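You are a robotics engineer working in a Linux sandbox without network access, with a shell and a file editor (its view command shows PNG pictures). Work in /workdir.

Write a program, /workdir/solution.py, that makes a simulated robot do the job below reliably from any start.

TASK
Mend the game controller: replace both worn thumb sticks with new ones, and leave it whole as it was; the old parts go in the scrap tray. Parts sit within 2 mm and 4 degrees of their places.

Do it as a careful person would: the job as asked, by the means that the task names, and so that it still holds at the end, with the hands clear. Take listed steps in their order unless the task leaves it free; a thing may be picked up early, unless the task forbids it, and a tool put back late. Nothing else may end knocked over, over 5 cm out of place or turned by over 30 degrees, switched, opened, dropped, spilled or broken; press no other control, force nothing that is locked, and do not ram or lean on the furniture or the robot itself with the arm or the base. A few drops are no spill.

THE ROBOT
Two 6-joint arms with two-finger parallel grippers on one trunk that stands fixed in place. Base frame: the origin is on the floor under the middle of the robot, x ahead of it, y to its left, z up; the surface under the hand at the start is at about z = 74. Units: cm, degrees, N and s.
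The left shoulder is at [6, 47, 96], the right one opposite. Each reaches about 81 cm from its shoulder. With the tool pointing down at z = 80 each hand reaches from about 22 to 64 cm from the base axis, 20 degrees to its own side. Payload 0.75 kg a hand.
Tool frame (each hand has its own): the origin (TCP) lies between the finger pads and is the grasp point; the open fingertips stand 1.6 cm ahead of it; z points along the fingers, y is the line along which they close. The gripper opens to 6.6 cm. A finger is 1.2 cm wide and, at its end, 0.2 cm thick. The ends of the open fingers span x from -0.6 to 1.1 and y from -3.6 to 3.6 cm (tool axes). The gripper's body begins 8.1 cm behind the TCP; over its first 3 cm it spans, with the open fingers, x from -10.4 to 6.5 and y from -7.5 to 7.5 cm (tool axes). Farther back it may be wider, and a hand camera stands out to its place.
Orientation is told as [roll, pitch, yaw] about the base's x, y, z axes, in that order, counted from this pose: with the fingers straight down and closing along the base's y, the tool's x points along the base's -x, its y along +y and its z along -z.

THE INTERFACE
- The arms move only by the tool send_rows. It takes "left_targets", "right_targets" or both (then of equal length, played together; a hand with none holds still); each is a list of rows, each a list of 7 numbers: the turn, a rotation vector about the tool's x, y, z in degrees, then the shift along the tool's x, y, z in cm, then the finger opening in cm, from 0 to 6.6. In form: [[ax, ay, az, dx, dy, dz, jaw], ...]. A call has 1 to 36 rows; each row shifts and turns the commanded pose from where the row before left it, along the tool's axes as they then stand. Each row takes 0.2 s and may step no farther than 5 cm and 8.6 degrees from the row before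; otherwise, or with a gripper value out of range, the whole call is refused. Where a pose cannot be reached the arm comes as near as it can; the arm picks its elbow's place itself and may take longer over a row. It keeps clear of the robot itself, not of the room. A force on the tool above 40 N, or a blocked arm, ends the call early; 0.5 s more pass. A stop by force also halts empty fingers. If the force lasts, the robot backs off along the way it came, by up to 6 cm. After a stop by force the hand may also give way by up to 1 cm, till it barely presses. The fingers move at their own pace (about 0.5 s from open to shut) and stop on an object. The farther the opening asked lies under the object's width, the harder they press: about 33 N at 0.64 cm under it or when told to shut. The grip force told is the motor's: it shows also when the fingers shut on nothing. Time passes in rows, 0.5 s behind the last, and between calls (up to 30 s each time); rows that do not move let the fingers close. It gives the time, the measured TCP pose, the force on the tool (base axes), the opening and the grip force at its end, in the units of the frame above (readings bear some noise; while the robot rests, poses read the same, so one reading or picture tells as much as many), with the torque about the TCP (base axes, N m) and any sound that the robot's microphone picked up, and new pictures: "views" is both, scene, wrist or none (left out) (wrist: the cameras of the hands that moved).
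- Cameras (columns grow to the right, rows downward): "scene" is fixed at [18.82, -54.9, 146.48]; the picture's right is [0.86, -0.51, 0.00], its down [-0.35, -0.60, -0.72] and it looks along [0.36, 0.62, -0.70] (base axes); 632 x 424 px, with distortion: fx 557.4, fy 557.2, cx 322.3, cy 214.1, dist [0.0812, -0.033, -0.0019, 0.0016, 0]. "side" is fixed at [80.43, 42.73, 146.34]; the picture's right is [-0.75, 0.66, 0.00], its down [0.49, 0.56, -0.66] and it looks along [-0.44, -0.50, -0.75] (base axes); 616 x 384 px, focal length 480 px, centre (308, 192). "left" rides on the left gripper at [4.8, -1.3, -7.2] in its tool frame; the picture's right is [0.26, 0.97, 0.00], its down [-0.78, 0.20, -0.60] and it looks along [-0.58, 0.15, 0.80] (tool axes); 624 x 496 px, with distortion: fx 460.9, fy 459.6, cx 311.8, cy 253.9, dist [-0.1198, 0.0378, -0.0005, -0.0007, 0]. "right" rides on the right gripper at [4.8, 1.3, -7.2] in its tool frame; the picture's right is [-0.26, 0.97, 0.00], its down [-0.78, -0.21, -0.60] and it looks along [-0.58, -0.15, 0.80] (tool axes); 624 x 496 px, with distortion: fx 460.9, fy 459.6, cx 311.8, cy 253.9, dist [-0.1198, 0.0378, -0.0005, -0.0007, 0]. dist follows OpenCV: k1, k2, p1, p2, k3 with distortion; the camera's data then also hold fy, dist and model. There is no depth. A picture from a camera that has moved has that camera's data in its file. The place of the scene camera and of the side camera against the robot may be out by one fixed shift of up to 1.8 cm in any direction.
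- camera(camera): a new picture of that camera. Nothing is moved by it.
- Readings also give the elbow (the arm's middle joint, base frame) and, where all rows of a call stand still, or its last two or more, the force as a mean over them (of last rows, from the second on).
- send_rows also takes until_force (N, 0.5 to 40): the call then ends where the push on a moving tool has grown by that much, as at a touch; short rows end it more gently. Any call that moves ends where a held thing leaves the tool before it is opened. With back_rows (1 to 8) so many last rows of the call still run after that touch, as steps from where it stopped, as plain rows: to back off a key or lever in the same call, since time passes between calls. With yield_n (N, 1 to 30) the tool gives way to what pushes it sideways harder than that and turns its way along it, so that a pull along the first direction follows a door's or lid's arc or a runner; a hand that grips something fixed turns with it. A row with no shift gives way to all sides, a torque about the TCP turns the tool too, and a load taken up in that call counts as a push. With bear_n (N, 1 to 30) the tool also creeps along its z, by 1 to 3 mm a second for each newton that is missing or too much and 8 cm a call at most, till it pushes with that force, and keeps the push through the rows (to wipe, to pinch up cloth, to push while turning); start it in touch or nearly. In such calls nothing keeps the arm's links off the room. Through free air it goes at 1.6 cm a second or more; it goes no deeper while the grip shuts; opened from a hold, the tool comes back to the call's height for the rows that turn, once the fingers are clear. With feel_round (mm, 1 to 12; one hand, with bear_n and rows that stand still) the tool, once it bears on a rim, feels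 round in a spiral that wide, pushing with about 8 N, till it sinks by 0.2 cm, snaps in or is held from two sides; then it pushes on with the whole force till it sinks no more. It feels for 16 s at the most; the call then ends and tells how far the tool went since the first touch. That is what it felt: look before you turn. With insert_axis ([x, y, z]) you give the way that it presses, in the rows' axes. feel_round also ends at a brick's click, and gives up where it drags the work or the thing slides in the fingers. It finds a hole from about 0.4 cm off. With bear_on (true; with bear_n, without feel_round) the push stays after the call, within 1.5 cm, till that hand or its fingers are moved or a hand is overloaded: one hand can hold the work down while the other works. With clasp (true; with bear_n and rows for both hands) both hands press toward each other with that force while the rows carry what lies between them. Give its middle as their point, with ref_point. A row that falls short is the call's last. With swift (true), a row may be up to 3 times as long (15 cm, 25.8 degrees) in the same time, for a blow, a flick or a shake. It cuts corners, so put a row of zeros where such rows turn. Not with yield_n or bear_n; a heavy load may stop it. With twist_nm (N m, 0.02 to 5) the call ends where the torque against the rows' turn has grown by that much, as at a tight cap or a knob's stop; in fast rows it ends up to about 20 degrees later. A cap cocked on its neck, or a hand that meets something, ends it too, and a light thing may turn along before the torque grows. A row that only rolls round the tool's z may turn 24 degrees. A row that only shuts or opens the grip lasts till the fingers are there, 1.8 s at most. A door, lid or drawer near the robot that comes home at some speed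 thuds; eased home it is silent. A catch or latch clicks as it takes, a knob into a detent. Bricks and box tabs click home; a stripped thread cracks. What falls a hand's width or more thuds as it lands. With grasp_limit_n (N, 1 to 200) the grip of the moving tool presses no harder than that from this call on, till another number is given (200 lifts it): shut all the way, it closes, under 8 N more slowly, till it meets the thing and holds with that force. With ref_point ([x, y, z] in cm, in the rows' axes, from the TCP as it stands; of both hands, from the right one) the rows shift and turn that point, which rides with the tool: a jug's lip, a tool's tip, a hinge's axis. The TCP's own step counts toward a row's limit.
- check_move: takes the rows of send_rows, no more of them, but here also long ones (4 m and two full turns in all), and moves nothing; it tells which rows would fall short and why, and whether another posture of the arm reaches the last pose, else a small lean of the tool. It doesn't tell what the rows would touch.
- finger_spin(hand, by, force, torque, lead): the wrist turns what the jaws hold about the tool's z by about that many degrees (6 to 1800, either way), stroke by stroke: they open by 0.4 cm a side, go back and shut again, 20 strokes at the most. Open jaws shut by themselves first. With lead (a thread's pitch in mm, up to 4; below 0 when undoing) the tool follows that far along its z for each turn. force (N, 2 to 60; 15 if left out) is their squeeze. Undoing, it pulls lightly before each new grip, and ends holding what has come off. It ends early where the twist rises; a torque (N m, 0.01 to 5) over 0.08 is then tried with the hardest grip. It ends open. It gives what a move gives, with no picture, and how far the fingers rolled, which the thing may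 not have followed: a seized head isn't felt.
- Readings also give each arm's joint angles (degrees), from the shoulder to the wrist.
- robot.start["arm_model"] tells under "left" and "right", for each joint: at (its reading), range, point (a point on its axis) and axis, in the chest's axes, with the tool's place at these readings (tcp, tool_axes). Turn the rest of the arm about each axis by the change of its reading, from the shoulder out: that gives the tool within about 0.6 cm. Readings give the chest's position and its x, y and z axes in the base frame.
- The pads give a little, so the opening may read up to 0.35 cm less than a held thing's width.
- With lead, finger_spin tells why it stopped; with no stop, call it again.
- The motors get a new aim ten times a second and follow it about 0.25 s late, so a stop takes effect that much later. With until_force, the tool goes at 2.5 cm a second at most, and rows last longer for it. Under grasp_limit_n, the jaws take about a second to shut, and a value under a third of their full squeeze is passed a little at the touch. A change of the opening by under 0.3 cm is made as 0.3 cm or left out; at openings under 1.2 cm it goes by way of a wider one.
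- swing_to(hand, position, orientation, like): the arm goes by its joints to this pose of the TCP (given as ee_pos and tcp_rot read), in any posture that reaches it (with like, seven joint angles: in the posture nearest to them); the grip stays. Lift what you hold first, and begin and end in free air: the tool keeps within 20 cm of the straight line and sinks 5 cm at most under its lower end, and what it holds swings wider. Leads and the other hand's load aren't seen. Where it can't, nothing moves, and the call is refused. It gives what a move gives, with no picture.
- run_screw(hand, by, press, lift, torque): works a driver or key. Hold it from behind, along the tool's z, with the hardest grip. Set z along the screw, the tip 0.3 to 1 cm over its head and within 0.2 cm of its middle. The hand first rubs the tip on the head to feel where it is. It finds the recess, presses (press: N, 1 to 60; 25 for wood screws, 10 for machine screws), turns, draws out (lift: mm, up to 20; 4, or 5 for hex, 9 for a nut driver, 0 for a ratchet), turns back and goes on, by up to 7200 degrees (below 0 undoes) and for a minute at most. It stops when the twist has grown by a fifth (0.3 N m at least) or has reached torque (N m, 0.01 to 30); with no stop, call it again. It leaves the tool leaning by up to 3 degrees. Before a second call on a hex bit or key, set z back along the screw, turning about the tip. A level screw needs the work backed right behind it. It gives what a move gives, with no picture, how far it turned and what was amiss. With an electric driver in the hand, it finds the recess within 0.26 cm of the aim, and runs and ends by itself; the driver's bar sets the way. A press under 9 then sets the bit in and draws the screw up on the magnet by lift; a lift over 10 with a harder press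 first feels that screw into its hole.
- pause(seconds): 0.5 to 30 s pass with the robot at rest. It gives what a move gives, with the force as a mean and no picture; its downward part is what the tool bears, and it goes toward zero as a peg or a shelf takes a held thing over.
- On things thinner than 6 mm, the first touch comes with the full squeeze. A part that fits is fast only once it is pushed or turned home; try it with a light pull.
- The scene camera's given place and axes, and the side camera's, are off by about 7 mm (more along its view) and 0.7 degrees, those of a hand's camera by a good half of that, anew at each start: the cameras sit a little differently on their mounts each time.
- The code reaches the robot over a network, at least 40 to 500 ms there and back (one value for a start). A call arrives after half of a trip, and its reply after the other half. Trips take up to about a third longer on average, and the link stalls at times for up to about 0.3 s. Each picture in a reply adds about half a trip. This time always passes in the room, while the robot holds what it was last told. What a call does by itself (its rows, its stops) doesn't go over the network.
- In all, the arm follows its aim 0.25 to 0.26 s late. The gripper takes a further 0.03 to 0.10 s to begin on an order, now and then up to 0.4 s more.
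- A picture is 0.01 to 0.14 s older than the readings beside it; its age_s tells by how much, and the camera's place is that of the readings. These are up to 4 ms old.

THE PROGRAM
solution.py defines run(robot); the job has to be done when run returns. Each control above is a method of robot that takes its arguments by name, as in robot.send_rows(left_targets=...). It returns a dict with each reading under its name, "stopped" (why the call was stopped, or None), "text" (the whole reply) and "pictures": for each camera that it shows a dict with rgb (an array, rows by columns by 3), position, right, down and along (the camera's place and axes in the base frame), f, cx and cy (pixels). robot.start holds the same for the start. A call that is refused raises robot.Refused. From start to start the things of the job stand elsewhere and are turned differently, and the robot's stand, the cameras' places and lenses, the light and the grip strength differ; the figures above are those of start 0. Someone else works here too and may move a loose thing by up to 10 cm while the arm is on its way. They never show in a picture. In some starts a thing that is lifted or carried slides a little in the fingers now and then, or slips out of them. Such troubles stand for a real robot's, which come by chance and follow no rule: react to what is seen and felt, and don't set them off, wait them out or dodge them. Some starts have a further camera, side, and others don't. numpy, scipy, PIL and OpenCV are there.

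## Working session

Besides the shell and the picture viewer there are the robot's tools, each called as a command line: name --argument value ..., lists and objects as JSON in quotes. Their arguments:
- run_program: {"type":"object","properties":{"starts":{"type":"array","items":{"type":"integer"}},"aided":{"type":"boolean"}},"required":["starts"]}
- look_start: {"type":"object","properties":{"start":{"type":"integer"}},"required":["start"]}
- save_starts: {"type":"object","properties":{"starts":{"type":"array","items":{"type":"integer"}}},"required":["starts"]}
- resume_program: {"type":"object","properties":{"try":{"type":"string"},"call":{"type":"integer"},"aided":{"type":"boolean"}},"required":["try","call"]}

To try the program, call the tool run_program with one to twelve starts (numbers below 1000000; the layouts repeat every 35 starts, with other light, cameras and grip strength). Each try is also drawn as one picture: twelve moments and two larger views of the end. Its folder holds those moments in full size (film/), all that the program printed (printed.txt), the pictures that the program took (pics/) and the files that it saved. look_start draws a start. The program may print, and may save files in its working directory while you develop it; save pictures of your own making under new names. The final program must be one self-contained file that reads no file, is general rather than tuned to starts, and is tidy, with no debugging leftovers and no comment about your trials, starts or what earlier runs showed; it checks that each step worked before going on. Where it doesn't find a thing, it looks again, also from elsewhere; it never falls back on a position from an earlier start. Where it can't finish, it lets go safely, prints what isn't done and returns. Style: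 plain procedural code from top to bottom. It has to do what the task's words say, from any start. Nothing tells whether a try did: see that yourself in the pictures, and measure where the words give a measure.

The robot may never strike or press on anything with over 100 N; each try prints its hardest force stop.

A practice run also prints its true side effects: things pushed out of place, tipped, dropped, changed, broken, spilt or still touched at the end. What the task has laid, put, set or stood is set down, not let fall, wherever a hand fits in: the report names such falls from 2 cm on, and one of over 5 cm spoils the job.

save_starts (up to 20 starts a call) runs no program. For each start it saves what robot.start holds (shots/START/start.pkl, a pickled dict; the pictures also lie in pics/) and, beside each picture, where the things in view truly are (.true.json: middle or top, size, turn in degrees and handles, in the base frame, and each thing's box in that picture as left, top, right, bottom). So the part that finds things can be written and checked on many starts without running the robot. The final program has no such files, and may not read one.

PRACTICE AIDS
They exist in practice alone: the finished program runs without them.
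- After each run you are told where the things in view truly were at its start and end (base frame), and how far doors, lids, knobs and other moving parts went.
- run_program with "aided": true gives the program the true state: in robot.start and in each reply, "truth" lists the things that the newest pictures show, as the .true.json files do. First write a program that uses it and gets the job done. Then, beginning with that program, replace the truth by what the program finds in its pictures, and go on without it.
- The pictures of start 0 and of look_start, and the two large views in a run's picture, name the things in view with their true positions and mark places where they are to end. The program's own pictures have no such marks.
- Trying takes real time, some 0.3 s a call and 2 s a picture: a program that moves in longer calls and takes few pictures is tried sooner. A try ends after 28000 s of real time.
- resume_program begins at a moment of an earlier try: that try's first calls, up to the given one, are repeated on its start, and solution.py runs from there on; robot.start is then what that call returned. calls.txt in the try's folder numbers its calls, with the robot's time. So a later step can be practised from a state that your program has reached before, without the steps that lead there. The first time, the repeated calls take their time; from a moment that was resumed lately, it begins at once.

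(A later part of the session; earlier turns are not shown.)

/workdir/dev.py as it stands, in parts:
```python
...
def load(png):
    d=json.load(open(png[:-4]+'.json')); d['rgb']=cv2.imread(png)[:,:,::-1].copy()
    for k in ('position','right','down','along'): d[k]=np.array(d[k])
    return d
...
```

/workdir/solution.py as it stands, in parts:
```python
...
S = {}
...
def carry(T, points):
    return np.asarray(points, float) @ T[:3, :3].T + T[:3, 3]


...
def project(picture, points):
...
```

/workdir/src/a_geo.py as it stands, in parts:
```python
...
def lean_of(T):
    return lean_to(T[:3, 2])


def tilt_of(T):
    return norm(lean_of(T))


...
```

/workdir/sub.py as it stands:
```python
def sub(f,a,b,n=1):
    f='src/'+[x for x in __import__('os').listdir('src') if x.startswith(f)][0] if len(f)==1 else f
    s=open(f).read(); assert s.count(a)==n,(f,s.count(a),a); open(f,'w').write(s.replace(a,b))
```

```bash
cd /workdir && cat src/f_plan.py src/z_dev.py main.py t24.py
```

```text
# ---------------------------------------------------------------- planning
# S["lying"] holds the poses of the things on the table, S["fitted"] the names of the parts in
# the controller, S["mat"] where the table has been seen free. An ease of zero is good; at -2
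# the hand touches something or the arm is at a limit.

STAND = [(np.eye(4), box(-20, 19, -80, 80, 0, 86)), (np.eye(4), box(-20, 17.5, -80, 80, 0, 89))]
REST = {"left": pose(34, 35, TABLE + 25, 80, 20), "right": pose(34, -35, TABLE + 25, -80, 20)}


def solids_of(name, T):
    return [(T, B) for B in SOLID[kind_of(name)]]


def solids(*without):
    return [solid for name, T in S["lying"].items() if name not in without for solid in solids_of(name, T)]


def holder(W):
    return [(W @ HOLD, B) for B in hand_boxes(3.0)]


def depth(mask):
    """How far each cell lies inside the mask, small holes aside."""
    mask = cv2.morphologyEx(mask.astype(np.uint8), cv2.MORPH_CLOSE, np.ones((7, 7)))
    return cv2.distanceTransform(np.pad(mask, 1), cv2.DIST_L2, 5)[1:-1, 1:-1] * CELL


def map_table(mat, blue_mat):
    """Keep how far each cell lies inside the mat, and how far ahead the table is free."""
    for name, T in S["lying"].items():
        points = carry(inv(T), GRID)[..., :2]
        for B in SOLID[kind_of(name)]:
            mat = mat | np.all((points > B[0, :2] - 2) & (points < B[1, :2] + 2), axis=2)
    S["mat"] = depth(mat)
    far = np.max(GRID[..., 0] * (depth(mat | blue_mat) > 1.5), axis=0, initial=50)
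    S["far"] = cv2.erode(far[None], np.ones((1, 17)))[0]


def ease(hand, G, jaw, obstacles, margin=2.5):
    """The least of a hand pose's margins: to the arm's limits, to the robot's stand and the obstacles, and
    to whatever stands leaning back beyond the free table."""
    span, angles, _ = posture(hand, frame(S[hand]["tilt"].T @ G[:3, :3], G[:3, 3]))
    least = min(60.6 - span, (-9 - angles[1]) / 2.5, (120 - abs(angles[3])) / 8, (angles[4] - 2) / 8, (126 - angles[4]) / 5,
                (175 - abs(angles[5])) / 8) - margin
    if least < -2:
        return least
    points = carry(G, hand_points(jaw))
    ahead = np.min(S["far"][cells(points)[1]] + 0.5 * (points[:, 2] - TABLE) - points[:, 0])
    room = clearance(points, STAND + obstacles) - 0.5
    return min(least, ahead, room, 4 * room)


def choose(options, score, enough=0):
    """An early option that scores well, else the first that scores enough, else the best. Gives its score too."""
    best = None, -99
    for n, option in enumerate(options):
        value = score(option)
        if value > best[1] + 0.1:
            best = option, value
        if best[1] >= enough + max(0, 0.5 - n / 200):
            break
    return best


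def free_spots(name, near, yaws, obstacles, hands=("left",)):
    """Poses within the hands' reach where a part has mat and room around it, the nearest first."""
    points = box_points(SOLID[kind_of(name)], 1.5)
    places = GRID[::6, ::6, :2][S["mat"][::6, ::6] > 3]
    for hand in hands:
        places = places[norm(places - SHOULDER[hand][:2], axis=1) < 64]
    for x, y in places[np.argsort(norm(places - near[:2, 3], axis=1))]:
        for yaw in yaws:
            T = pose(x, y, near[2, 3], yaw)
            placed = carry(T, points)
            if S["mat"][cells(placed)].min() > 2 and clearance(placed, obstacles) > 2.5:
                yield T


def fitting_grip(name, twist=0):
    return pose(0, 0, GRIP[kind_of(name)][0], 180 + twist, 20)


def carrying_grips(name):
    z = GRIP[kind_of(name)][0]
    if name in WORN + NEW:
        return [pose(0, 0, z + (pitch - 20) / 100, yaw, pitch) for pitch in (20, 35) for yaw in range(0, 360, 30)]
    return [pose(0, 0, z, yaw, pitch) for pitch in (20, 35, 0, -20) for yaw in (180, 0)]


def carrying_ease(hand, name, grip, A, B, obstacles):
    """The ease of taking a part from A to B in one grip."""
    _, jaw, width = GRIP[kind_of(name)]
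    least = min(ease(hand, A @ grip, jaw, obstacles), ease(hand, B @ grip, min(jaw, width + 1.5), obstacles))
    if least < -2:
        return least - 3
    start = raised(A @ grip, 5)
    way = between(hand, start, raised(B @ grip, 5), 3)
    return min(least, 27 - len(way), *(ease(hand, G, jaw, obstacles) for G in [start, *way[::-2]]))


def plan_shift(name, spots):
    """A hand, a grip and one of the spots to carry a lying part to, and their ease."""
    T, around = S["lying"][name], solids(name)
    obstacles = {"left": around + (holder(S["lying"]["controller"]) if S["holding"] else []), "right": around}
    takes = [(hand, grip) for hand in HANDS for grip in carrying_grips(name)]
    values = np.array([ease(hand, T @ grip, GRIP[kind_of(name)][1], obstacles[hand]) for hand, grip in takes])
    takes = [take for take, value in zip(takes, values) if value >= min(0, values.max() - 0.5)]
    return choose(((hand, grip, spot) for spot in spots for hand, grip in takes),
                  lambda o: carrying_ease(o[0], name, o[1], T, o[2], obstacles[o[0]]), min(0, values.max() - 0.5))


def plan_fitting(name, T, W, twists=(0, -15, 15, -30)):
    """A grip on a part at T and the seat to press it into, and their ease. A stick fits either way round."""
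    turns = [(twist, flip) for twist in twists for flip in (0, 180)] if name in NEW else [(0, 0)]
    options = [(fitting_grip(name, twist + flip), SEAT[name] @ pose(yaw=flip)) for twist, flip in turns]
    obstacles = solids(name, "controller") + holder(W)
    return choose(options, lambda o: carrying_ease("left", name, o[0], T, W @ o[1], obstacles))


def work_ease(W):
    """The ease of holding the controller at W and working on it."""
    obstacles = solids("controller", *NEW)
    return min(ease("right", W @ HOLD, 5.5, obstacles, 3), (20 - abs(wrap(yaw_of(W) + 100))) / 10,
               *(ease("left", W @ SEAT[name] @ fitting_grip(name), 6.6, obstacles, 4.5) for name in WORN))


def plan_work():
    """Where the controller is to lie for the work."""
    W = S["lying"]["controller"]
    spots = free_spots("controller", W, (-102, -110, -92), solids("controller", *NEW))
    return W if work_ease(W) >= -0.5 else choose(spots, work_ease)[0]


import pickle
np.set_printoptions(suppress=True, precision=2, linewidth=200)
LOG = open("log.txt", "a")
N = [0, 0]
def say(*a):
    print(*a, file=LOG, flush=True)
def show(T):
    return 'None' if T is None else '(%.2f %.2f %.2f | %.1f %.1f yaw %.1f)' % (*T[:3, 3], *lean_of(T)[:2], yaw_of(T))
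def trace(hand, r):
    extra = [l[:140] for l in r['text'].split('\n') if not l.startswith(('left_', 'right_', 'chest', 'time_s', 'left joints', 'right joints'))]
    g = gap(read(hand), S[hand]['aim'])
    say('  t=%.1f' % r['time_s'], hand[0], show(where(hand)), 'F', r[hand + '_contact_force'], 'jaw', r[hand + '_gripper_width'], 'lag', g[3:], *extra)
    S.setdefault('log', []).append(dict(h=hand, aim=S[hand]['aim'], r={k: v for k, v in r.items() if k != 'pictures'}))
def report(hand, G, heard):
    say('      miss', gap(G, where(hand))[3:], 'sag', S[hand]['sag'])
def shown(pic, kind, E, T, solids, own, fits, spread):
    if spread[2] == 15 and not S.get('verbose'): return
    N[0] += 1; W = eye_of(pic) @ T
    say('  see#%d' % N[0], pic['hand'][0], kind, *['%d/%d' % f[1:] for f in fits], show(W), 'hand in it', show(inv(W) @ where(pic['hand'], pic['read'])))
    if S.get('quiet'): return
    im = pic['rgb'][:, :, ::-1].copy(); E = E[showing(pic, T, E, [*solids, *((T, B) for B in own)])]
    if len(E):
        q, n, ok = nearest_edges(pic, T, E, 3); uv = project(pic, carry(T, E[:, :3])); ok &= norm(q - uv, axis=1) < 1.2
        for (u, v), g in zip(uv, ok): cv2.circle(im, (int(u * 8), int(v * 8)), 8, (0, 255, 0) if g else (0, 0, 255), -1, cv2.LINE_AA, 3)
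    cv2.imwrite('see%03d_%s.jpg' % (N[0], kind), im)
def truth(*names, r=None):
    for t in (r or S.get('truth', {})).get('truth', []):
        if any(n in t['name'] for n in names): say('   TRUTH', t['name'], t.get('centre'), t['yaw'], t.get('tilt'), t.get('foot_top_z'))
def true_poses(name, r=None):
    return [pose(*t['centre'][:2], t['foot_top_z'][0], t['yaw']) for t in (r or S['robot'].start)['truth'] if name in t['name'] and 'centre' in t]
def save(name, **k):
    say('SAVED', name, 't', S['reply']['time_s'])
    S['reply'] = {a: b for a, b in S['reply'].items() if a != 'pictures'}
    pickle.dump(({a: b for a, b in S.items() if a not in ('robot', 'truth')}, k), open(name + '.pkl', 'wb'))
def restore(robot, blob):
    import base64
    s, k = pickle.loads(base64.b64decode(blob)); S.update(s); S.update(robot=robot); return k
def count(robot): pass
def dump(pictures):
    for n, T in S['lying'].items(): say('LYING', n, show(T))
    pickle.dump([{k: v for k, v in p.items() if k != 'log'} for p in pictures], open('survey.pkl', 'wb'))
class Proxy:
    def __init__(s, robot): s.r = robot; s.open = None; s.start = robot.start
    def __getattr__(s, k): return getattr(s.r, k)
    def send_rows(s, **k):
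        if s.open:
            rows = k.get('left_targets') or k.get('right_targets')
            for row in rows[-3:]: row[6] = s.open
            s.open = None
        return s.r.send_rows(**k)
_send, _carry_over = send, carry_over
def send(hand, aims, **o):
    """emulated drop: the jaws are opened for the last rows of a shortened move"""
    k = S.get('drop_in')
    if k is not None and S[hand]['load']:
        S['drop_in'] = k - len(aims) + 1
        if S['drop_in'] < 0:
            S['drop_in'] = None; S['robot'].open = min(6.6, opening(hand) + 1.6)
            say('EMULATED DROP', S[hand]['load'], 'row', k, 'of', len(aims))
            _send(hand, (aims + aims[-1:] * 3)[:k + 3]); _send(hand, [raised(S[hand]['aim'], 3)] * 2); S[hand]['lost'] = True
            return ' stopped'
    return _send(hand, aims, **o)
def carry_over(hand, target):
    name = S[hand]['load']; key = (S.get('step'), name)
    if S.get('drops') and key not in S.setdefault('dropped', []) and S['drops'](key):
        S['dropped'].append(key)
        S['drop_in'] = int(RNG.uniform(2, 5 + max(apart(load_of(hand), target) / 2, twisted(load_of(hand), target) / 6)))
    _carry_over(hand, target); S['drop_in'] = None
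RNG = np.random.default_rng()


def attempt(step, *arguments):
    """Do a step; after a mishap, put things right and try it again."""
    for tries in range(6):
        try:
            if tries:
                recover()
            step(*arguments)
            return True
        except Trouble as trouble:
            print(trouble); say("TROUBLE", trouble); take_picture("left"); truth("")
    return False


def run(robot):
    if "BLOB" in globals():
        first = restore(robot, BLOB)["next"]
    else:
        begin(robot); first = 0
    for k, (words, *step) in list(enumerate(STEPS))[first:LAST]:
        say("=====", k, words)
        if not attempt(*step):
            print("Not done:", words)
            break
        save("s%d" % (k + 1), next=k + 1)
    if S["holding"]:
        let_go()
    for hand in HANDS:
        travel(hand, REST[hand], 6.6)
LAST = 99
import pickle,time,sys,os
from solution import *
import solution
def setup(p,eye):
    S.update(left=dict(tilt=np.eye(3),eye=inv(p['read'])@eye),right=dict(tilt=np.eye(3),eye=inv(p['read'])@eye))
for f,xy,av in (('fall_1_1',(45,12),(42,20.8)),('fall_5_1',(43,15),(42,20.5)),('fall_10_2',(51,22),None),('fall_0_1',(40,10),None),('fall_0_2',(39,22),None),('fall_11_1',(42,19),None),('fall_11_2',(52,21),None)):
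    p,eye,tr=pickle.load(open('runs/036_start124/%s.pkl'%f,'rb'));setup(p,eye)
    log=[];m=solution.match
    def mm(*a):
        r=m(*a);log.append(r);return r
    solution.match=mm
    t=time.time();T=fallen_part(p,'new',pose(*xy,TABLE),[('new',pose(*av,TABLE))] if av else [])
    solution.match=m
    print(f,'%.1fs'%(time.time()-t),[(t['centre'],t['tilt']) for t in tr if 'new' in t['name']])
    for lo,hi in ((0,50),(50,140),(140,181)):
        c=sorted([r for r in log if lo<=tilt_of(r[2])<hi],key=lambda r:-r[0])[:2]
        for r in c: print('    %.2f %d'%r[:2],carry(r[2],(0,0,1.2)),'tilt %.0f'%tilt_of(r[2]))
```

```bash
cd /workdir && cat src/g_act.py
```

```text
# ---------------------------------------------------------------- finding things

SWEEP = {"left": [(44, 30), (44, 18), (44, 6), (44, -8), (61, -2), (63, 14), (63, 30), (32, 24), (32, 6)],
         "right": [(40, -8), (55, -8), (50, -22)]}


def viewpoint(hand, x, y):
    """A pose high over the table from which the hand's camera sees the place x, y beside the fingers."""
    side = 1 if hand == "left" else -1
    aim = np.array([x, y + 6 * side]) - SHOULDER[hand][:2]
    place = aim * min(1, 53 / norm(aim))
    return frame(turn(lean_to(np.r_[place - aim, 60])) @ pose(yaw=80 * side, pitch=32)[:3, :3],
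                 (*(SHOULDER[hand][:2] + place), TABLE + 28))


def view_from_above(hand, x, y):
    use(hand)
    travel(hand, viewpoint(hand, x, y), 6.6)
    return take_picture(hand)


def search(name):
    """Find a thing on the table: where it was last, then all over the mat."""
    kind, last = kind_of(name), S["lying"].get(name)
    views = [(hand, *place) for hand in (HANDS[::-1] if kind == "tray" else HANDS) for place in SWEEP[hand]]
    if last is not None:
        views.sort(key=lambda view: norm(last[:2, 3] - view[1:]) + 20 * (view[0] == "right" and S["holding"]))
        views.insert(0, (views[0][0], *last[:2, 3]))
    taken = [T for other, T in S["lying"].items() if other != name and kind_of(other) == kind]
    taken += [S["lying"]["controller"] @ SEAT[other] for other in S["fitted"] if kind_of(other) == kind != "controller"]
    for view in views:
        found = [T for T in sightings(view_from_above(*view), kind) if all(apart(T, other) > 3 for other in taken)]
        if found:
            T = found[0] if last is None else min(found, key=lambda T: apart(T, last))
            flipped = kind == "retainer" and twisted(T, last) > 90
            S["lying"][name] = level(T, TABLE) @ pose(yaw=180 * flipped)
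            return
    raise Trouble(f"the {name} was not found")


def survey():
    """Find the tray, the controller and the new sticks, and map the free mat."""
    right, left = ([view_from_above(hand, *place) for place in SWEEP[hand][:7]] for hand in HANDS[::-1])
    for name, pictures in (("controller", right), ("tray", right), ("controller", left)):
        found = [(apart(T, eye_of(picture)), T) for picture in pictures for T in sightings(picture, name)]
        if found:
            S["lying"][name] = level(min(found, key=lambda f: f[0])[1], TABLE)
    sticks = []
    for seen in sorted((sightings(picture, "new") for picture in left), key=len, reverse=True):
        sticks += [T for T in seen if all(apart(T, other) > 4.5 for other in sticks)]
    S["lying"].update(zip(NEW, (level(T, TABLE) for T in sticks)))
    for name in ("controller", "tray", *NEW):
        if name not in S["lying"]:
            search(name)
    S["home"] = S["lying"]["controller"]
    map_table(*np.any([laid_flat(picture, 0)[1:] for picture in right + left], axis=0))
    dump(right + left)  #DEV


def see(picture, name, guess, reach=0.4, twist=0, hiding=(), turns=(0,)):
    """Where a part is, be it on the table or in the controller. Gives None if it is not near the guess."""
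    kind, others = kind_of(name), list(hiding)
    if name == "controller" or name in S["fitted"]:
        W = guess @ inv(SEAT[name])
        others += [(kind_of(other), W @ SEAT[other]) for other in S["fitted"] - {"plate", kind}]
        if kind != "retainer" and "plate" not in S["fitted"]:
            W = look(picture, "board", W, reach, twist, others=others)
            return None if W is None else W @ SEAT[name]
    return look(picture, kind, guess, reach, twist, others=others, turns=turns)


def find(hand, name, guess, reach=0.4, twist=0):
    """Look at a part that must be near the guess, and keep its place."""
    T = see(take_picture(hand), name, guess, reach, twist, turns=(0, 90) if name in NEW else (0,))
    if T is None:
        S["missed"] = "controller" if name in S["fitted"] else name
        raise Trouble(f"the {name} is not where it was")
    if name in S["fitted"]:
        S["lying"]["controller"] = T @ inv(SEAT[name])
    else:
        S["lying"][name] = T
    return T


# ---------------------------------------------------------------- handling things

def overhead(hand, G):
    """The upright pose high above G and nearer the shoulder, with the wrist turned as it is at G."""
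    reach = G[:2, 3] - SHOULDER[hand][:2]
    T = pose(*SHOULDER[hand][:2] + reach * min(1, 43 / norm(reach)), TABLE + 24, yaw_of(G))
    return T @ pose(yaw=posture(hand, T)[1][5] - posture(hand, G)[1][5])


def travel(hand, G, jaw):
    """Take the empty hand to G: straight across if there is room, else by way of the open air."""
    A, B = (raised(T, max(0, TABLE + 6.5 - T[2, 3])) for T in (where(hand), G))
    obstacles = solids() + (holder(S["lying"]["controller"]) if S["holding"] and hand == "left" else [])
    routes = [A, B], [A, overhead(hand, A), overhead(hand, B), B]
    direct, round_about = (min(ease(hand, T, jaw, obstacles, 0.7) for ends in zip(route, route[1:])
                               for T in between(hand, *ends, 3)) for route in routes)
    S[hand]["jaw"] = jaw
    if "stopped" in move(hand, *routes[int(direct < min(0, round_about - 0.2))], G, step=3.5):
        raise Trouble(f"the {hand} hand was stopped on its way")


def use(hand):
    """Clear the way for one hand."""
    other = HANDS[hand == "left"]
    if hand == "right" and S["holding"]:
        let_go()
    if not (other == "right" and S["holding"]) and apart(where(other), REST[other]) > 3:
        travel(other, REST[other], 6.6)


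def hold():
    """The right hand grips a handle and presses the controller onto the table."""
    if S["holding"]:
        if push("right") < 10:
            shove("right", 18 - push("right"))
        return
    arrange()
    use("right")
    W = S["lying"]["controller"]
    travel("right", W @ pose(0.3, -2, 8) @ HOLD, 5.5)
    W = find("right", "controller", W, 2.5, 8)
    for back in (4, 1.5):
        move("right", W @ HOLD @ pose(z=back), step=1.5)
        W = find("right", "controller", W, 0.8)
    for _ in range(2):
        move("right", W @ HOLD, step=0.5)
    S["holding"] = True
    set_jaw("right", 0)
    if abs(opening("right") - 3.0) > 0.4:
        raise Trouble("the handle was not gripped")
    shove("right", 18)
    inspect(2.5)


def let_go():
    S["holding"] = False
    shove("right", 1 - push("right"))
    set_jaw("right", 5.5)
    move("right", where("right") @ pose(z=3), raised(where("right") @ pose(z=3), 4), step=1)


def inspect(reach=0.4):
    """Look at the controller from where the work on it is done."""
    W = S["lying"]["controller"]
    travel("left", W @ pose(0, 0, 6.5, 180, 20), S["left"]["jaw"])
    return find("left", "controller", W, reach, 8 if reach > 1 else 0)


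def come_to(hand, G, tolerance):
    """Come down to G, and again till the hand is close enough to it."""
    for _ in range(4):
        approach(hand, G, -0.8)
        miss = gap(where(hand), G)[3:]
        if max(norm(miss[:2]), abs(miss[2])) < tolerance or miss[2] < -1:
            break
    if norm(miss) > 3 * tolerance:
        raise Trouble(f"the {hand} hand does not get to its part")


def grasp(hand, name, grip):
    """Close on a part, and measure how it sits in the hand."""
    _, jaw, width = GRIP[kind_of(name)]
    guess = S["lying"]["controller"] @ SEAT[name] if name in S["fitted"] else S["lying"][name]
    travel(hand, raised(guess @ grip, 5), jaw)
    T = find(hand, name, guess, 1.6, 4)
    if twisted(T, guess) > 45:
        raise Trouble(f"the {name} is turned otherwise than it seemed")
    come_to(hand, raised(T @ grip, 2.2), 0.4)
    T = find(hand, name, T)
    come_to(hand, T @ grip, 0.17)
    set_jaw(hand, 0)
    say("   GRASPED", name, opening(hand), show(inv(T) @ where(hand)))  #DEV
    if abs(opening(hand) - width) > 0.2:
        raise Trouble(f"the {name} was not gripped")
    seen = see(take_picture(hand), name, T)
    S[hand].update(load=name, held=inv(where(hand)) @ (T if seen is None else seen))


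def load_of(hand):
    """The pose of the part in the hand."""
    return where(hand) @ S[hand]["held"]


def placing(hand, T):
    """The hand's pose that brings its part to T."""
    return T @ inv(S[hand]["held"])


def check_load(hand):
    """Make sure that the part is still between the fingers."""
    name = S[hand]["load"]
    if abs(opening(hand) - GRIP[kind_of(name)][2]) > 0.35:
        S[hand]["load"] = None
        if name not in S["fitted"]:
            S["lying"][name], S["missed"] = level(load_of(hand), TABLE), name
        raise Trouble(f"the {name} slipped out of the fingers")


def look_at_load(hand):
    """Measure again how the part sits in the fingers. Gives the picture."""
    picture = take_picture(hand)
    check_load(hand)
    T = look(picture, kind_of(S[hand]["load"]), load_of(hand), 0, askew=4)
    if T is not None:
        S[hand]["held"] = inv(where(hand)) @ T
    return picture


def carry_over(hand, target):
    """Lift the held part, no higher than the things on its way need, and take it over the target."""
    name, held = S[hand]["load"], S[hand]["held"]
    points, obstacles = box_points(SOLID[kind_of(name)]), solids(name)
    for height, room in ((1.5, 2), (3.8, 0.8), (4.8, 0)):
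        ends = [placing(hand, raised(T, max(0, S["lying"][name][2, 3] + height - T[2, 3]))) for T in (load_of(hand), target)]
        if min(clearance(carry(G @ held, points), obstacles) for G in [ends[0], *between(hand, *ends, 1)]) > room:
            break
    for G, step in zip(ends, (0.8, 2)):
        heard = move(hand, G, step=step)
        check_load(hand)
        if "stopped" in heard:
            raise Trouble(f"the {hand} hand was stopped while it carried the {name}")


def lower(hand):
    """Go down till the held part bears, then take the weight off it."""
    for _ in range(14):
        z = where(hand)[2, 3]
        slide(hand, -0.5)
        short = where(hand)[2, 3] - z + 0.5
        if short > 0.3:
            slide(hand, short)
            return


def release(hand, least=3.2):
    """Open the fingers and lift them straight off. The short first lift shows where the hand drifts to."""
    G = where(hand)
    S[hand]["load"] = None
    set_jaw(hand, float(np.clip(opening(hand) + 1.5, least, 6.6)))
    move(hand, raised(G, 0.8), step=0.4)
    move(hand, raised(G, 1.2), raised(G, 4.5), step=0.8)


def set_down(hand, spot):
    """Carry the held part to the spot, put it down, let go, and see that it lies there."""
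    name = S[hand]["load"]
    carry_over(hand, spot)
    look_at_load(hand)
    move(hand, placing(hand, raised(spot, 1.5)), placing(hand, raised(spot, 1.0)), step=0.5)
    check_load(hand)
    lower(hand)
    S["lying"][name] = level(load_of(hand), load_of(hand)[2, 3])
    release(hand)
    find(hand, name, S["lying"][name])


def shift(name, plan, value):
    """Carry a lying part as planned."""
    if value < -2:
        raise Trouble(f"there is no way to move the {name}")
    hand, grip, spot = plan
    say("SHIFT", name, hand, show(grip), show(S["lying"][name]), "->", show(spot), value)  #DEV
    use(hand)
    grasp(hand, name, grip)
    set_down(hand, level(spot, S["lying"][name][2, 3]))


def plan_in_stages(name, spots, yaws):
    """Plan to carry a stick to one of the spots. If it lies badly for that, first carry it to the middle
    of the mat, where both hands can get at it."""
    plan = plan_shift(name, spots())
    if plan[1] < -1:
        middle = free_spots(name, pose(40, 0, TABLE), yaws, solids(name), HANDS)
        shift(name, *plan_shift(name, (T for T in middle if apart(T, S["lying"][name]) > 3)))
        plan = plan_shift(name, spots())
    return plan


def lay_ready(name, W, kept):
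    """See that a new stick is out of the way and lies so that the left hand can fit it."""
    if clearance(carry(S["lying"][name], box_points(STICK)), kept) > 1.5 and plan_fitting(name, S["lying"][name], W)[1] > -0.5:
        return
    yaws = yaw_of(W) + np.array([0, 180, -30, 150, 90, -90])

    def spots():
        free = free_spots(name, S["lying"][name], yaws[:4], solids(name) + kept)
        return (T for T in free if plan_fitting(name, T, W, [0])[1] >= 0.4)
    shift(name, *plan_in_stages(name, spots, yaws))


def arrange():
    """Lay the new sticks ready, and the controller where both hands can get at it."""
    start, W = S["lying"]["controller"], plan_work()
    if W is None:
        raise Trouble("there is no room to work on the controller")
    say("WORK", show(start), "->", show(W), work_ease(W))  #DEV
    way = [moved(start, t * gap(start, W)) for t in np.linspace(0, 1, 5)]
    for name in NEW:
        if name not in S["fitted"]:
            lay_ready(name, W, holder(W) + [solid for T in way for solid in solids_of("controller", T)])
    if W is not start:
        shift("controller", *plan_shift("controller", [W]))
```

```bash
cd /workdir && cat src/h_job.py
```

```text
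# ---------------------------------------------------------------- taking the controller apart

# How far a part rises from its seat before it meets the sticks' caps, and its room round them.
GATE = {"plate": (0.97, 0.11), "retainer": (1.33, 0.06)}


def pop():
    """Pull a gripped part harder, a little at a time, till its catches let go."""
    start = where("left")
    heard = move("left", raised(start, 0.2), step=0.1, touching=True)
    for _ in range(16):
        check_load("left")
        if "pop" in heard or where("left")[2, 3] - start[2, 3] > 1.2:
            say("   POP", _, gap(start, where("left"))[3:], heard)  #DEV
            return
        heard = slide("left", 0.25)
    raise Trouble(f"the {S['left']['load']} does not come loose")


def stir(radius):
    """Circle the fingertips ever wider by turning the hand about its wrist."""
    aim = S["left"]["aim"]
    wrist = carry(aim, (0.36, 0, 21.55))
    turns = [turn(np.degrees((0.1 + radius * t) / 21.55) * np.array([np.cos(20 * t), np.sin(20 * t), 0])) for t in np.linspace(0, 1, 32)]
    send("left", [frame(R, wrist - R @ wrist) @ aim for R in turns] + [aim] * 2)


def cap_view(picture, T):
    x, y = np.mgrid[-1:1:60j, -1:1:60j]
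    points = carry(inv(eye_of(picture)) @ T, np.stack([x, y, 0 * x + 2.39], -1))
    return sample(log_image(picture), project(picture, points)).mean(2)


def caps_stayed(before, after, W, lift):
    """Whether both caps look as they did in their seats, rather than lifted with the part."""
    for name in WORN:
        pattern = cap_view(before, W @ SEAT[name])[12:-12, 12:-12]
        seated, lifted = (cv2.matchTemplate(cap_view(after, raised(W @ SEAT[name], dz)), pattern, cv2.TM_CCOEFF_NORMED).max()
                          for dz in (0, lift))
        say("   CAP", name, seated, lifted)  #DEV
        if lifted > seated:
            return False
    return True


def thread_up(name):
    """Lift the loosened plate or retainer past the caps, which only just fit its openings."""
    gate, room = GATE[name]
    W = S["lying"]["controller"]
    move("left", placing("left", raised(W @ SEAT[name], 0.5)), step=0.3, touching=True)
    for attempt in range(20):
        before = look_at_load("left")
        seen = look(before, "caps on " + name, W, 0.2)
        W = W if seen is None else seen
        off = inv(W @ SEAT[name]) @ load_of("left")
        say("   UP", attempt, show(off), seen is None)  #DEV
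        if attempt and max(abs(off[0, 3]), abs(off[1, 3]) + 2.3 * abs(off[1, 0])) < room * (1 + attempt / 5):
            slide("left", gate + 0.5 - off[2, 3])
            for radius in (0.2, 0.3):
                say("   TRY", show(inv(W @ SEAT[name]) @ load_of("left")))  #DEV
                if (inv(W @ SEAT[name]) @ load_of("left"))[2, 3] < gate + 0.2:
                    stir(radius)
            lift = (inv(W @ SEAT[name]) @ load_of("left"))[2, 3] - gate
            if lift > 0.2:
                slide("left", 0.9 - lift)
                after = take_picture("left")
                lift = (inv(W @ SEAT[name]) @ load_of("left"))[2, 3] - gate
                say("   PASS", lift); truth("worn", "game")  #DEV
                if lift > 0.5 and caps_stayed(before, after, W, lift):
                    slide("left", 3.0 - gate - lift)
                    look_at_load("left")
                    return
        approach("left", placing("left", raised(W @ SEAT[name], gate - 0.22)), gate / 2)
    raise Trouble(f"the {name} does not pass the caps")


def take_off(name):
    """Pull a part off the controller and lay it on the mat."""
    if name not in S["fitted"]:
        return
    hold()
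    W, grip = S["lying"]["controller"], fitting_grip(name)
    obstacles = solids("controller") + holder(W)
    near = level(S["lying"]["tray"], W[2, 3]) if name in WORN else W @ pose(-18, 0)
    spots = free_spots(name, near, yaw_of(W) + np.array([0, -30, 15, -60, -85]), solids() + holder(W))
    spot, value = choose(spots, lambda T: carrying_ease("left", name, grip, W @ SEAT[name], T, obstacles))
    say("PARK", name, show(spot), value)  #DEV
    if value < -2:
        raise Trouble(f"there is no room for the {name}")
    grasp("left", name, grip)
    if S.get("loosened") != name:
        pop()
    S["loosened"] = name
    if name in GATE:
        thread_up(name)
    S["fitted"].remove(name)
    S["caught"] = int(np.clip(S["caught"], 0, len(S["fitted"])))
    S["lying"][name] = spot
    set_down("left", spot)


# ---------------------------------------------------------------- putting it together

# The height of a fitted part's top, and the opening with which the fingertips press on it.
TOP = {"new": (2.39, 0), "retainer": (0.8, 3.0), "plate": (1.1, 4.4)}


def press_home(caught):
    """Push harder till so many parts have caught, then ease off. Gives whether they have."""
    for _ in range(9):
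        if S["caught"] < caught and push("left") < 32:
            shove("left", 4)
            say("   PUSH", S["reply"]["left_contact_force"], S["caught"])  #DEV
    shove("left", 2 - push("left"))
    return S["caught"] >= caught


def make_fast():
    """If a fitted part was heard to come loose again, press on one after the other till it has caught."""
    for name in (*NEW, "plate" if "plate" in S["fitted"] else "retainer"):
        if name in S["fitted"] and S["caught"] < len(S["fitted"]):
            hold()
            top, jaw = TOP[kind_of(name)]
            S["left"]["jaw"] = 4.4
            G = inspect() @ SEAT[name] @ pose(0.45 * (name in NEW), 0, top + 0.2, 180, 20)
            say("AGAIN", name)  #DEV
            travel("left", raised(G, 2), jaw)
            come_to("left", raised(G, 0.4), 0.25)
            lower("left")
            press_home(len(S["fitted"]))
            take_picture("left"); truth("face", "retain", "new", "game")  #DEV
            move("left", raised(G, 3), step=0.8)
    if S["caught"] < len(S["fitted"]):
        print("A part was heard to come loose, and no snap was heard when all were pressed again.")
    S["caught"] = len(S["fitted"])


def press_in(name, seat):
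    """Line the held part up over its seat, feel it in and press till it snaps."""
    W = S["lying"]["controller"]
    hover = {"plate": 1.9, "retainer": 2.1, "new": 0.45}[kind_of(name)]
    for attempt in range(7):
        picture = look_at_load("left")
        seen = None if name == "plate" else see(picture, "controller", W, hiding=[(kind_of(name), load_of("left"))])
        W = W if seen is None else seen
        off = inv(W @ seat) @ load_of("left")
        say("   OFF", show(off))  #DEV
        if attempt and abs(off[:2, 3]).max() < 0.06:
            break
        approach("left", placing("left", raised(W @ seat, hover)), -0.8)
    S["lying"]["controller"] = W
    caught = S["caught"] + 1
    slide("left", -off[2, 3] - 0.3)
    say("   DOWN", show(inv(W @ seat) @ load_of("left")))  #DEV
    for _ in range(3):
        if S["caught"] >= caught:
            break
        feel(10, 3)
        look_at_load("left")
        off = inv(W @ seat) @ load_of("left")
        say("   FELT", show(off), S["caught"]); truth("face", "retain", "new", "game")  #DEV
        if off[2, 3] < 0.5:
            break
    return press_home(caught)


def put_on(name):
    """Fetch a part from the mat and snap it into the controller."""
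    if name in S["fitted"]:
        return make_fast()
    W = S["lying"]["controller"]
    if name in NEW:
        lay_ready(name, W, holder(W))
    hold()
    W = S["lying"]["controller"]
    (grip, seat), value = plan_fitting(name, S["lying"][name], W)
    say("FIT", name, show(grip), value)  #DEV
    grasp("left", name, grip)
    carry_over("left", W @ seat)
    if not any(press_in(name, seat) for _ in range(2)):
        raise Trouble(f"the {name} does not snap in")
    S["fitted"].add(name)
    del S["lying"][name]
    release("left", 4.8)
    say("   HOME", show(inv(W @ seat) @ where("left")))  #DEV
    inspect()
    truth("face", "retain", "new", "game")  #DEV
    make_fast()


# ---------------------------------------------------------------- the job

def begin(robot):
    """Set up the state, and measure each hand's camera against its fingers."""
    S.update(robot=robot, left={}, right={}, lying={}, fitted={"plate", "retainer", *WORN}, holding=False,
             caught=4, far=np.full(GRID.shape[1], 50.0))
    note(robot.start)
    for hand in HANDS:
        arm = S[hand]
        arm.update(aim=read(hand), jaw=6.6, load=None, tilt=np.eye(3), side=np.zeros(6), sag=np.zeros(6), miss=np.zeros(6), play=PLAY)
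    for hand in HANDS:
        S[hand]["eye"], quality = find_fingers(take_picture(hand))
        for place in SWEEP[hand][:3]:
            if quality < 0.7:
                S[hand]["eye"], quality = find_fingers(view_from_above(hand, *place))


def tray_spots():
    tray = S["lying"]["tray"]
    for x, y in ((2.2, 2.2), (-2.2, -2.2), (2.2, -2.2), (-2.2, 2.2)):
        if all(apart(tray @ pose(x, y), S["lying"][name]) > 4 for name in WORN):
            yield from (level(tray @ pose(x, y, 0, yaw), tray[2, 3] + 0.4) for yaw in range(0, 360, 45))


def tray_view(picture, spot):
    """Where to hold a stick, turned as at its spot, for the hand's camera to see most of the tray."""
    hand, tray = picture["hand"], S["lying"]["tray"]

    def worth(T):
        G = placing(hand, T)
        seen = showing(picture, inv(G @ S[hand]["eye"]) @ tray, EDGES["tray"], fingers_in(picture))
        return min(seen.sum(), 120) - 2 * apart(T, spot) + 50 * min(0, ease(hand, G, 2.0, solids(S[hand]["load"])))
    return max((frame(spot[:3, :3], carry(tray, (x, y, 4.6))) for x in range(-8, 9, 2) for y in range(-8, 9, 2)), key=worth)


def in_tray(name):
    return abs((inv(S["lying"]["tray"]) @ S["lying"][name])[:2, 3]).max() < 5.5


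def scrap(name):
    """Set a worn stick down in the tray, handing it on across the mat if need be."""
    if in_tray(name):
        return
    if S["holding"]:
        let_go()
    plan, value = plan_in_stages(name, tray_spots, range(0, 360, 90))
    if value < -2:
        raise Trouble(f"there is no way to get the {name} into the tray")
    hand, grip, spot = plan
    say("SCRAP", name, hand, show(grip), show(spot), value)  #DEV
    use(hand)
    grasp(hand, name, grip)
    tray = S["lying"]["tray"]
    carry_over(hand, tray_view(look_at_load(hand), spot))
    say("   VIEW", show(inv(tray) @ where(hand)), showing(dict(look_at_load(hand)), inv(where(hand) @ S[hand]["eye"]) @ tray, EDGES["tray"], fingers_in(dict(hand=hand, jaw=1.69))).sum())  #DEV
    seen = find(hand, "tray", tray, 2.5, 4)
    set_down(hand, level(seen @ inv(tray) @ spot, seen[2, 3] + 0.4))


def put_back():
    """Lay the controller where it was found."""
    make_fast()
    if S["holding"]:
        let_go()
    W, home = S["lying"]["controller"], S["home"]
    free = clearance(carry(home, box_points(SOLID["controller"])), solids("controller")) > 0.5
    if free and (apart(W, home) > 2.5 or twisted(W, home) > 15):
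        shift("controller", *plan_shift("controller", [home]))
    if S["caught"] < len(S["fitted"]):
        raise Trouble("a part of the controller came loose")


def recover():
    """After a mishap: set down what a hand still holds, let go, and look for what was missed."""
    for hand in HANDS:
        name = S[hand]["load"]
        if name in S["fitted"]:
            lower(hand)
            release(hand)
        elif name:
            set_down(hand, S["lying"][name])
        elif (hand == "left" or not S["holding"]) and where(hand)[2, 3] < TABLE + 8:
            release(hand)
    if "missed" in S:
        search(S["missed"])
        del S["missed"]


STEPS = [("find the parts", survey),
         *((f"take the {name} off", take_off, name) for name in ("plate", "retainer", *WORN)),
         *((f"put the {name} on", put_on, name) for name in (*NEW, "retainer", "plate")),
         *((f"put the {name} in the tray", scrap, name) for name in WORN), ("put the controller back", put_back)]
```

```bash
cd /workdir && cat sub.py mk.sh && python3 - <<'E'
from sub import sub
sub('a','''def tilt_of(T):
    return norm(lean_of(T))''','''def tilt_of(T):
    return np.degrees(np.arctan2(norm(T[:2, 2]), T[2, 2]))''')
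E
./mk.sh main.py && python3 t24.py
```

```text
def sub(f,a,b,n=1):
    f='src/'+[x for x in __import__('os').listdir('src') if x.startswith(f)][0] if len(f)==1 else f
    s=open(f).read(); assert s.count(a)==n,(f,s.count(a),a); open(f,'w').write(s.replace(a,b))
#!/bin/bash
# mk.sh main.py [state.pkl] : dev build
cd /workdir
cat src/[a-y]_*.py src/z_dev.py $1 > solution.py
if [ -n "$2" ]; then python3 - "$2" >> solution.py <<'P'
import sys,pickle,base64
s,k=pickle.load(open(sys.argv[1],'rb'));s.pop('log',None)
print('BLOB=%r'%base64.b64encode(pickle.dumps((s,k))))
P
fi
python3 -c "import solution"
fall_1_1 14.7s [([43.5, 14.0, 77.6], 14), ([42.0, 20.8, 75.3], 0)]
    0.95 162 [43.55 14.13 77.78] tilt 13
    0.95 160 [43.55 14.13 77.77] tilt 13
    0.59 90 [43.01 13.84 74.96] tilt 90
    0.59 90 [43.06 13.89 75.22] tilt 89
    0.67 62 [43.54 14.16 76.08] tilt 166
    0.65 59 [43.68 14.16 76.26] tilt 171
fall_5_1 14.1s [([41.2, 17.4, 75.3], 180), ([42.0, 20.5, 75.3], 0)]
    0.80 148 [41.5  17.32 78.48] tilt 6
    0.80 148 [41.5  17.34 78.6 ] tilt 6
    0.44 68 [41.45 17.37 77.7 ] tilt 95
    0.43 67 [41.3  17.4  77.62] tilt 82
    0.85 76 [41.31 17.37 76.56] tilt 173
    0.79 71 [41.58 17.99 78.14] tilt 155
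fall_10_2 15.1s [([40.9, 17.3, 75.3], 180), ([53.9, 24.0, 75.1], 100)]
    0.68 112 [53.89 23.27 75.72] tilt 8
    0.59 99 [54.1  23.58 76.85] tilt 18
    0.74 119 [54.12 23.68 77.04] tilt 68
    0.65 102 [54.14 23.88 77.46] tilt 94
    0.58 52 [54.3  24.07 77.03] tilt 173
    0.58 50 [54.44 23.77 76.32] tilt 168
fall_0_1 14.2s [([38.0, 11.9, 75.3], 0), ([30.1, 21.2, 75.3], 0)]
    0.91 157 [38.13 12.19 75.22] tilt 1
    0.91 157 [38.13 12.19 75.22] tilt 1
    0.48 74 [38.24 12.46 75.19] tilt 97
    0.46 71 [38.28 12.35 74.79] tilt 98
    0.77 70 [38.22 12.34 74.14] tilt 174
    0.77 68 [38.35 12.29 74.06] tilt 176
fall_0_2 14.9s [([38.0, 11.9, 75.3], 0), ([42.0, 20.8, 75.3], 0)]
    0.95 177 [41.98 20.24 75.63] tilt 4
    0.95 176 [41.98 20.21 75.53] tilt 4
    0.51 43 [42.36 20.63 74.96] tilt 132
    0.46 71 [41.75 19.03 68.65] tilt 126
    0.81 72 [42.   20.04 74.26] tilt 162
    0.53 48 [41.87 20.   73.95] tilt 161
fall_11_1 17.1s [([40.9, 17.3, 75.3], 180), ([53.9, 24.0, 75.1], 100)]
    0.80 148 [41.05 17.32 78.39] tilt 5
    0.80 148 [41.05 17.34 78.49] tilt 5
    0.44 67 [40.99 17.42 77.62] tilt 103
    0.44 67 [41.02 17.48 77.8 ] tilt 103
    0.90 79 [41.1  17.27 76.59] tilt 171
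    0.90 77 [41.27 18.15 78.84] tilt 151
fall_11_2 20.9s [([40.9, 17.3, 75.3], 180), ([53.9, 24.0, 75.1], 100)]
    0.64 115 [54.11 23.53 76.4 ] tilt 18
    0.64 108 [54.12 23.65 77.02] tilt 17
    0.72 129 [54.16 23.59 76.64] tilt 66
    0.72 102 [54.13 23.61 76.03] tilt 99
    0.57 51 [54.43 23.82 76.33] tilt 169
    0.57 51 [54.27 24.   76.5 ] tilt 165
```

```bash
cd /workdir && cat > t25.py <<'E'
import pickle
from solution import *
def setup(p,eye):
    S.update(left=dict(tilt=np.eye(3),eye=inv(p['read'])@eye),right=dict(tilt=np.eye(3),eye=inv(p['read'])@eye))
tiles=[]
for f,c in (('fall_1_1',(43.5,14,77.6)),('fall_5_1',(41.2,17.4,75.3)),('fall_10_2',(53.9,24,75.1)),('fall_11_2',(53.9,24,75.1)),('fall_0_1',(38,11.9,75.3)),('fall_0_2',(42,20.8,75.3))):
    p,eye,tr=pickle.load(open('runs/036_start124/%s.pkl'%f,'rb'));setup(p,eye)
    u,v=project(p,carry(inv(eye),[c]))[0].astype(int)
    im=cv2.copyMakeBorder(p['rgb'][:,:,::-1],60,60,60,60,cv2.BORDER_CONSTANT)[v:v+120,u:u+120]
    tiles.append(cv2.resize(im,None,fx=3.5,fy=3.5,interpolation=cv2.INTER_CUBIC))
cv2.imwrite('v/fall.png',np.vstack([np.hstack(tiles[:3]),np.hstack(tiles[3:])]))
E
python3 t25.py; ls runs/036_start124 | head -50
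```

```text
calls.txt
fall_0_1.pkl
fall_0_2.pkl
fall_10_1.pkl
fall_10_2.pkl
fall_11_1.pkl
fall_11_2.pkl
fall_12_1.pkl
fall_12_2.pkl
fall_13_1.pkl
fall_13_2.pkl
fall_1_1.pkl
fall_1_2.pkl
fall_2_1.pkl
fall_2_2.pkl
fall_3_1.pkl
fall_3_2.pkl
fall_4_1.pkl
fall_4_2.pkl
fall_5_1.pkl
fall_5_2.pkl
fall_6_1.pkl
fall_6_2.pkl
fall_7_1.pkl
fall_7_2.pkl
fall_8_1.pkl
fall_8_2.pkl
fall_9_1.pkl
fall_9_2.pkl
film
film.png
log.txt
pics
printed.txt
see001_controller.jpg
see002_controller.jpg
see003_tray.jpg
see004_tray.jpg
see005_controller.jpg
see006_controller.jpg
see007_controller.jpg
see008_controller.jpg
see009_controller.jpg
see010_controller.jpg
see011_controller.jpg
see012_new.jpg
see013_new.jpg
see014_new.jpg
see015_new.jpg
see016_new.jpg
```

View /workdir/v/fall.png

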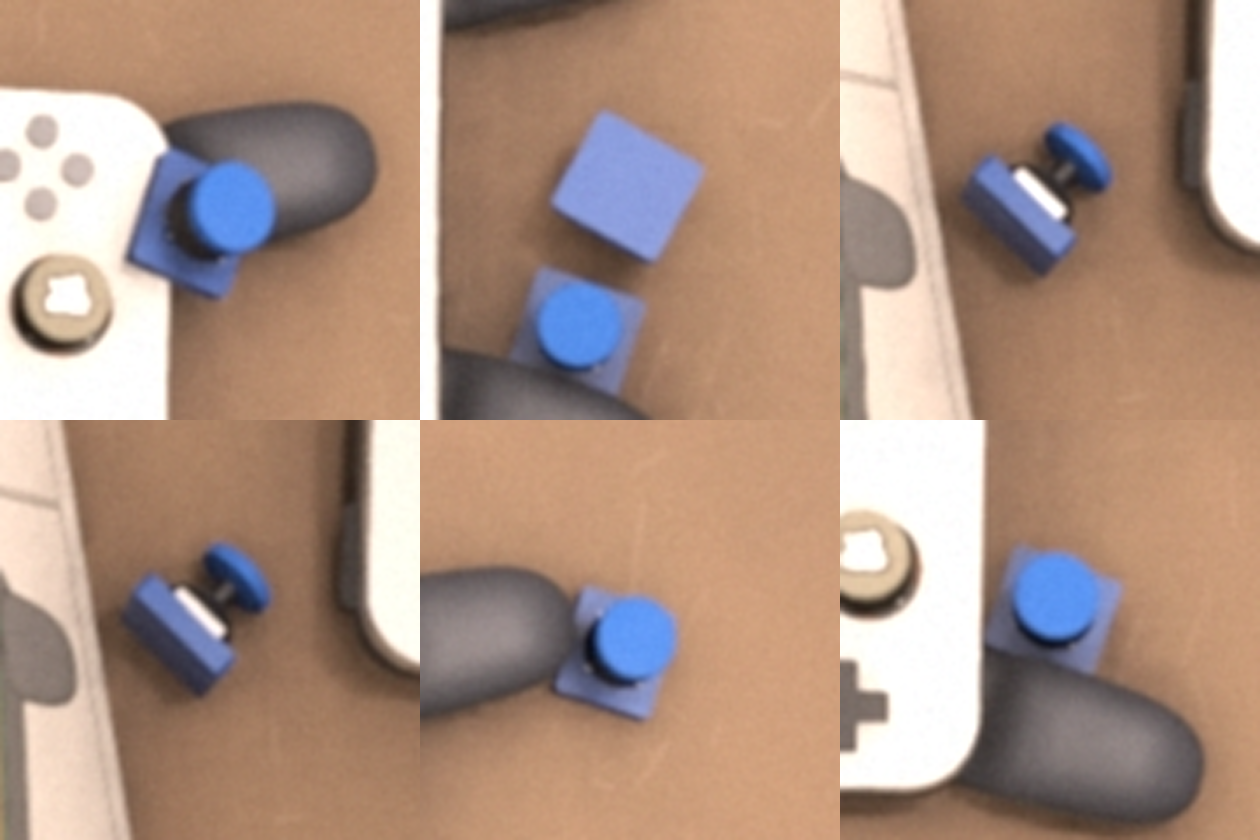

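```bash
cd /workdir && ls runs | tr '\n' ' '; ls runs/035_start121 | grep worn | head; ls runs/035_start121/pics | wc -l; ls runs/035_start121/pics | head; grep -n "worn" runs/035_start121/log.txt | grep see | head -20
```

```text
003_start0 004_start0 005_start0 006_start0 007_start0 008_start32 009_start32 010_start1 011_start1 012_start1 013_start1 014_start1 015_start1 016_start1 017_start1 018_start1 019_start1 020_start1 021_start1 022_start1 023_start1 024_start1 025_start11 025_start13 025_start14 025_start16 025_start20 025_start23 025_start24 025_start25 025_start26 025_start3 025_start4 025_start8 026_start119 026_start143 026_start43 026_start46 026_start48 026_start59 026_start90 026_start95 027_start1 028_start0 028_start13 028_start15 028_start19 028_start21 028_start23 028_start25 028_start26 028_start3 028_start31 028_start6 028_start8 029_start0 029_start21 030_start0 031_start107 031_start109 031_start110 031_start112 032_start114 032_start115 032_start116 032_start117 032_start118 032_start154 033_start108 033_start111 033_start153 033_start189 034_start189 035_start113 035_start120 035_start121 035_start122 035_start123 035_start124 036_start121 036_start124 see058_worn.jpg
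see059_worn.jpg
see063_worn.jpg
see064_worn.jpg
see104_worn.jpg
see105_worn.jpg
see106_worn.jpg
see107_worn.jpg
see108_worn.jpg
see111_worn.jpg
222
000_left.json
000_left.png
000_right.json
000_right.png
000_scene.json
000_scene.png
000_side.json
000_side.png
001_left.json
001_left.png
271:  see#58 l worn 63/89 (45.59 4.07 78.49 | 0.4 0.2 yaw -123.3) hand in it (-0.06 -0.00 1.09 | 0.6 -20.2 yaw -179.8)
283:  see#59 l worn 144/174 (45.56 4.08 73.86 | -0.1 0.5 yaw -122.9) hand in it (0.06 -0.08 5.31 | 0.6 -19.7 yaw 179.7)
309:  see#63 l worn 57/85 (51.41 2.48 78.76 | 1.0 0.1 yaw -78.1) hand in it (-0.01 -0.01 1.08 | 0.6 -21.0 yaw -179.7)
322:  see#64 l worn 124/154 (51.61 2.49 73.88 | -0.2 -0.0 yaw -77.8) hand in it (0.06 0.00 5.39 | 0.9 -21.0 yaw -179.8)
575:  see#104 r worn 124/157 (46.03 3.15 74.06 | 0.1 1.1 yaw -120.5) hand in it (-0.55 -1.13 6.13 | 19.0 29.9 yaw -32.6)
578:  see#105 r worn 116/146 (46.09 3.12 74.09 | 0.7 0.6 yaw -120.6) hand in it (-0.18 -0.13 3.50 | 17.2 29.6 yaw -30.0)
587:  see#106 r worn 68/93 (46.10 3.49 74.12 | 1.3 -0.0 yaw -121.0) hand in it (-0.01 0.00 1.19 | 16.6 30.4 yaw -29.3)
588:  see#107 r worn 67/93 (46.10 3.49 74.13 | 1.5 -0.4 yaw -121.1) hand in it (-0.01 0.00 1.18 | 16.4 30.2 yaw -29.2)
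593:  see#108 r worn 67/93 (52.72 -17.50 78.75 | 0.6 0.0 yaw -176.3) hand in it (-0.02 0.00 1.17 | 16.2 30.2 yaw -29.4)
601:  see#111 r worn 69/94 (55.71 -14.73 77.95 | 0.6 0.1 yaw -179.2) hand in it (-0.01 0.01 1.20 | 16.3 30.1 yaw -29.4)
612:  see#112 r worn 128/159 (55.27 -14.50 74.27 | -0.1 0.8 yaw -178.4) hand in it (-0.30 0.04 5.83 | 16.1 31.1 yaw -30.2)
619:  see#113 r worn 121/162 (52.13 2.25 74.57 | -0.5 -0.1 yaw -74.8) hand in it (-0.44 -0.60 5.30 | 18.6 29.5 yaw -33.1)
622:  see#114 r worn 110/147 (52.10 2.13 74.55 | 0.2 -0.2 yaw -74.7) hand in it (-0.10 -0.05 3.09 | 16.8 29.3 yaw -30.0)
629:  see#115 r worn 55/90 (52.02 2.14 74.51 | 1.4 0.1 yaw -75.1) hand in it (-0.19 0.10 1.22 | 17.3 29.7 yaw -29.0)
630:  see#116 r worn 53/82 (52.02 2.15 74.55 | 3.5 -1.1 yaw -75.0) hand in it (-0.21 0.13 1.17 | 15.7 27.9 yaw -29.3)
635:  see#117 r worn 60/93 (47.42 -10.83 78.56 | 0.5 -0.2 yaw -43.6) hand in it (-0.21 0.13 1.20 | 15.4 28.0 yaw -29.7)
642:  see#119 r worn 56/82 (51.91 -9.03 78.18 | 0.5 -0.1 yaw -42.6) hand in it (-0.20 0.14 1.27 | 15.1 27.9 yaw -29.6)
654:  see#120 r worn 105/147 (52.49 -8.52 75.18 | -0.1 -0.3 yaw -41.7) hand in it (-0.07 -0.36 5.44 | 15.3 28.6 yaw -30.7)
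```

```bash
cd /workdir && python3 - <<'E'
import cv2,numpy as np
ims=[cv2.imread('runs/035_start121/%s.jpg'%n) for n in ('see059_worn','see104_worn','see106_worn','see120_worn')]
cv2.imwrite('v/w.png',np.vstack([np.hstack(ims[:2]),np.hstack(ims[2:])]))
E
```

```text
(no output)
```

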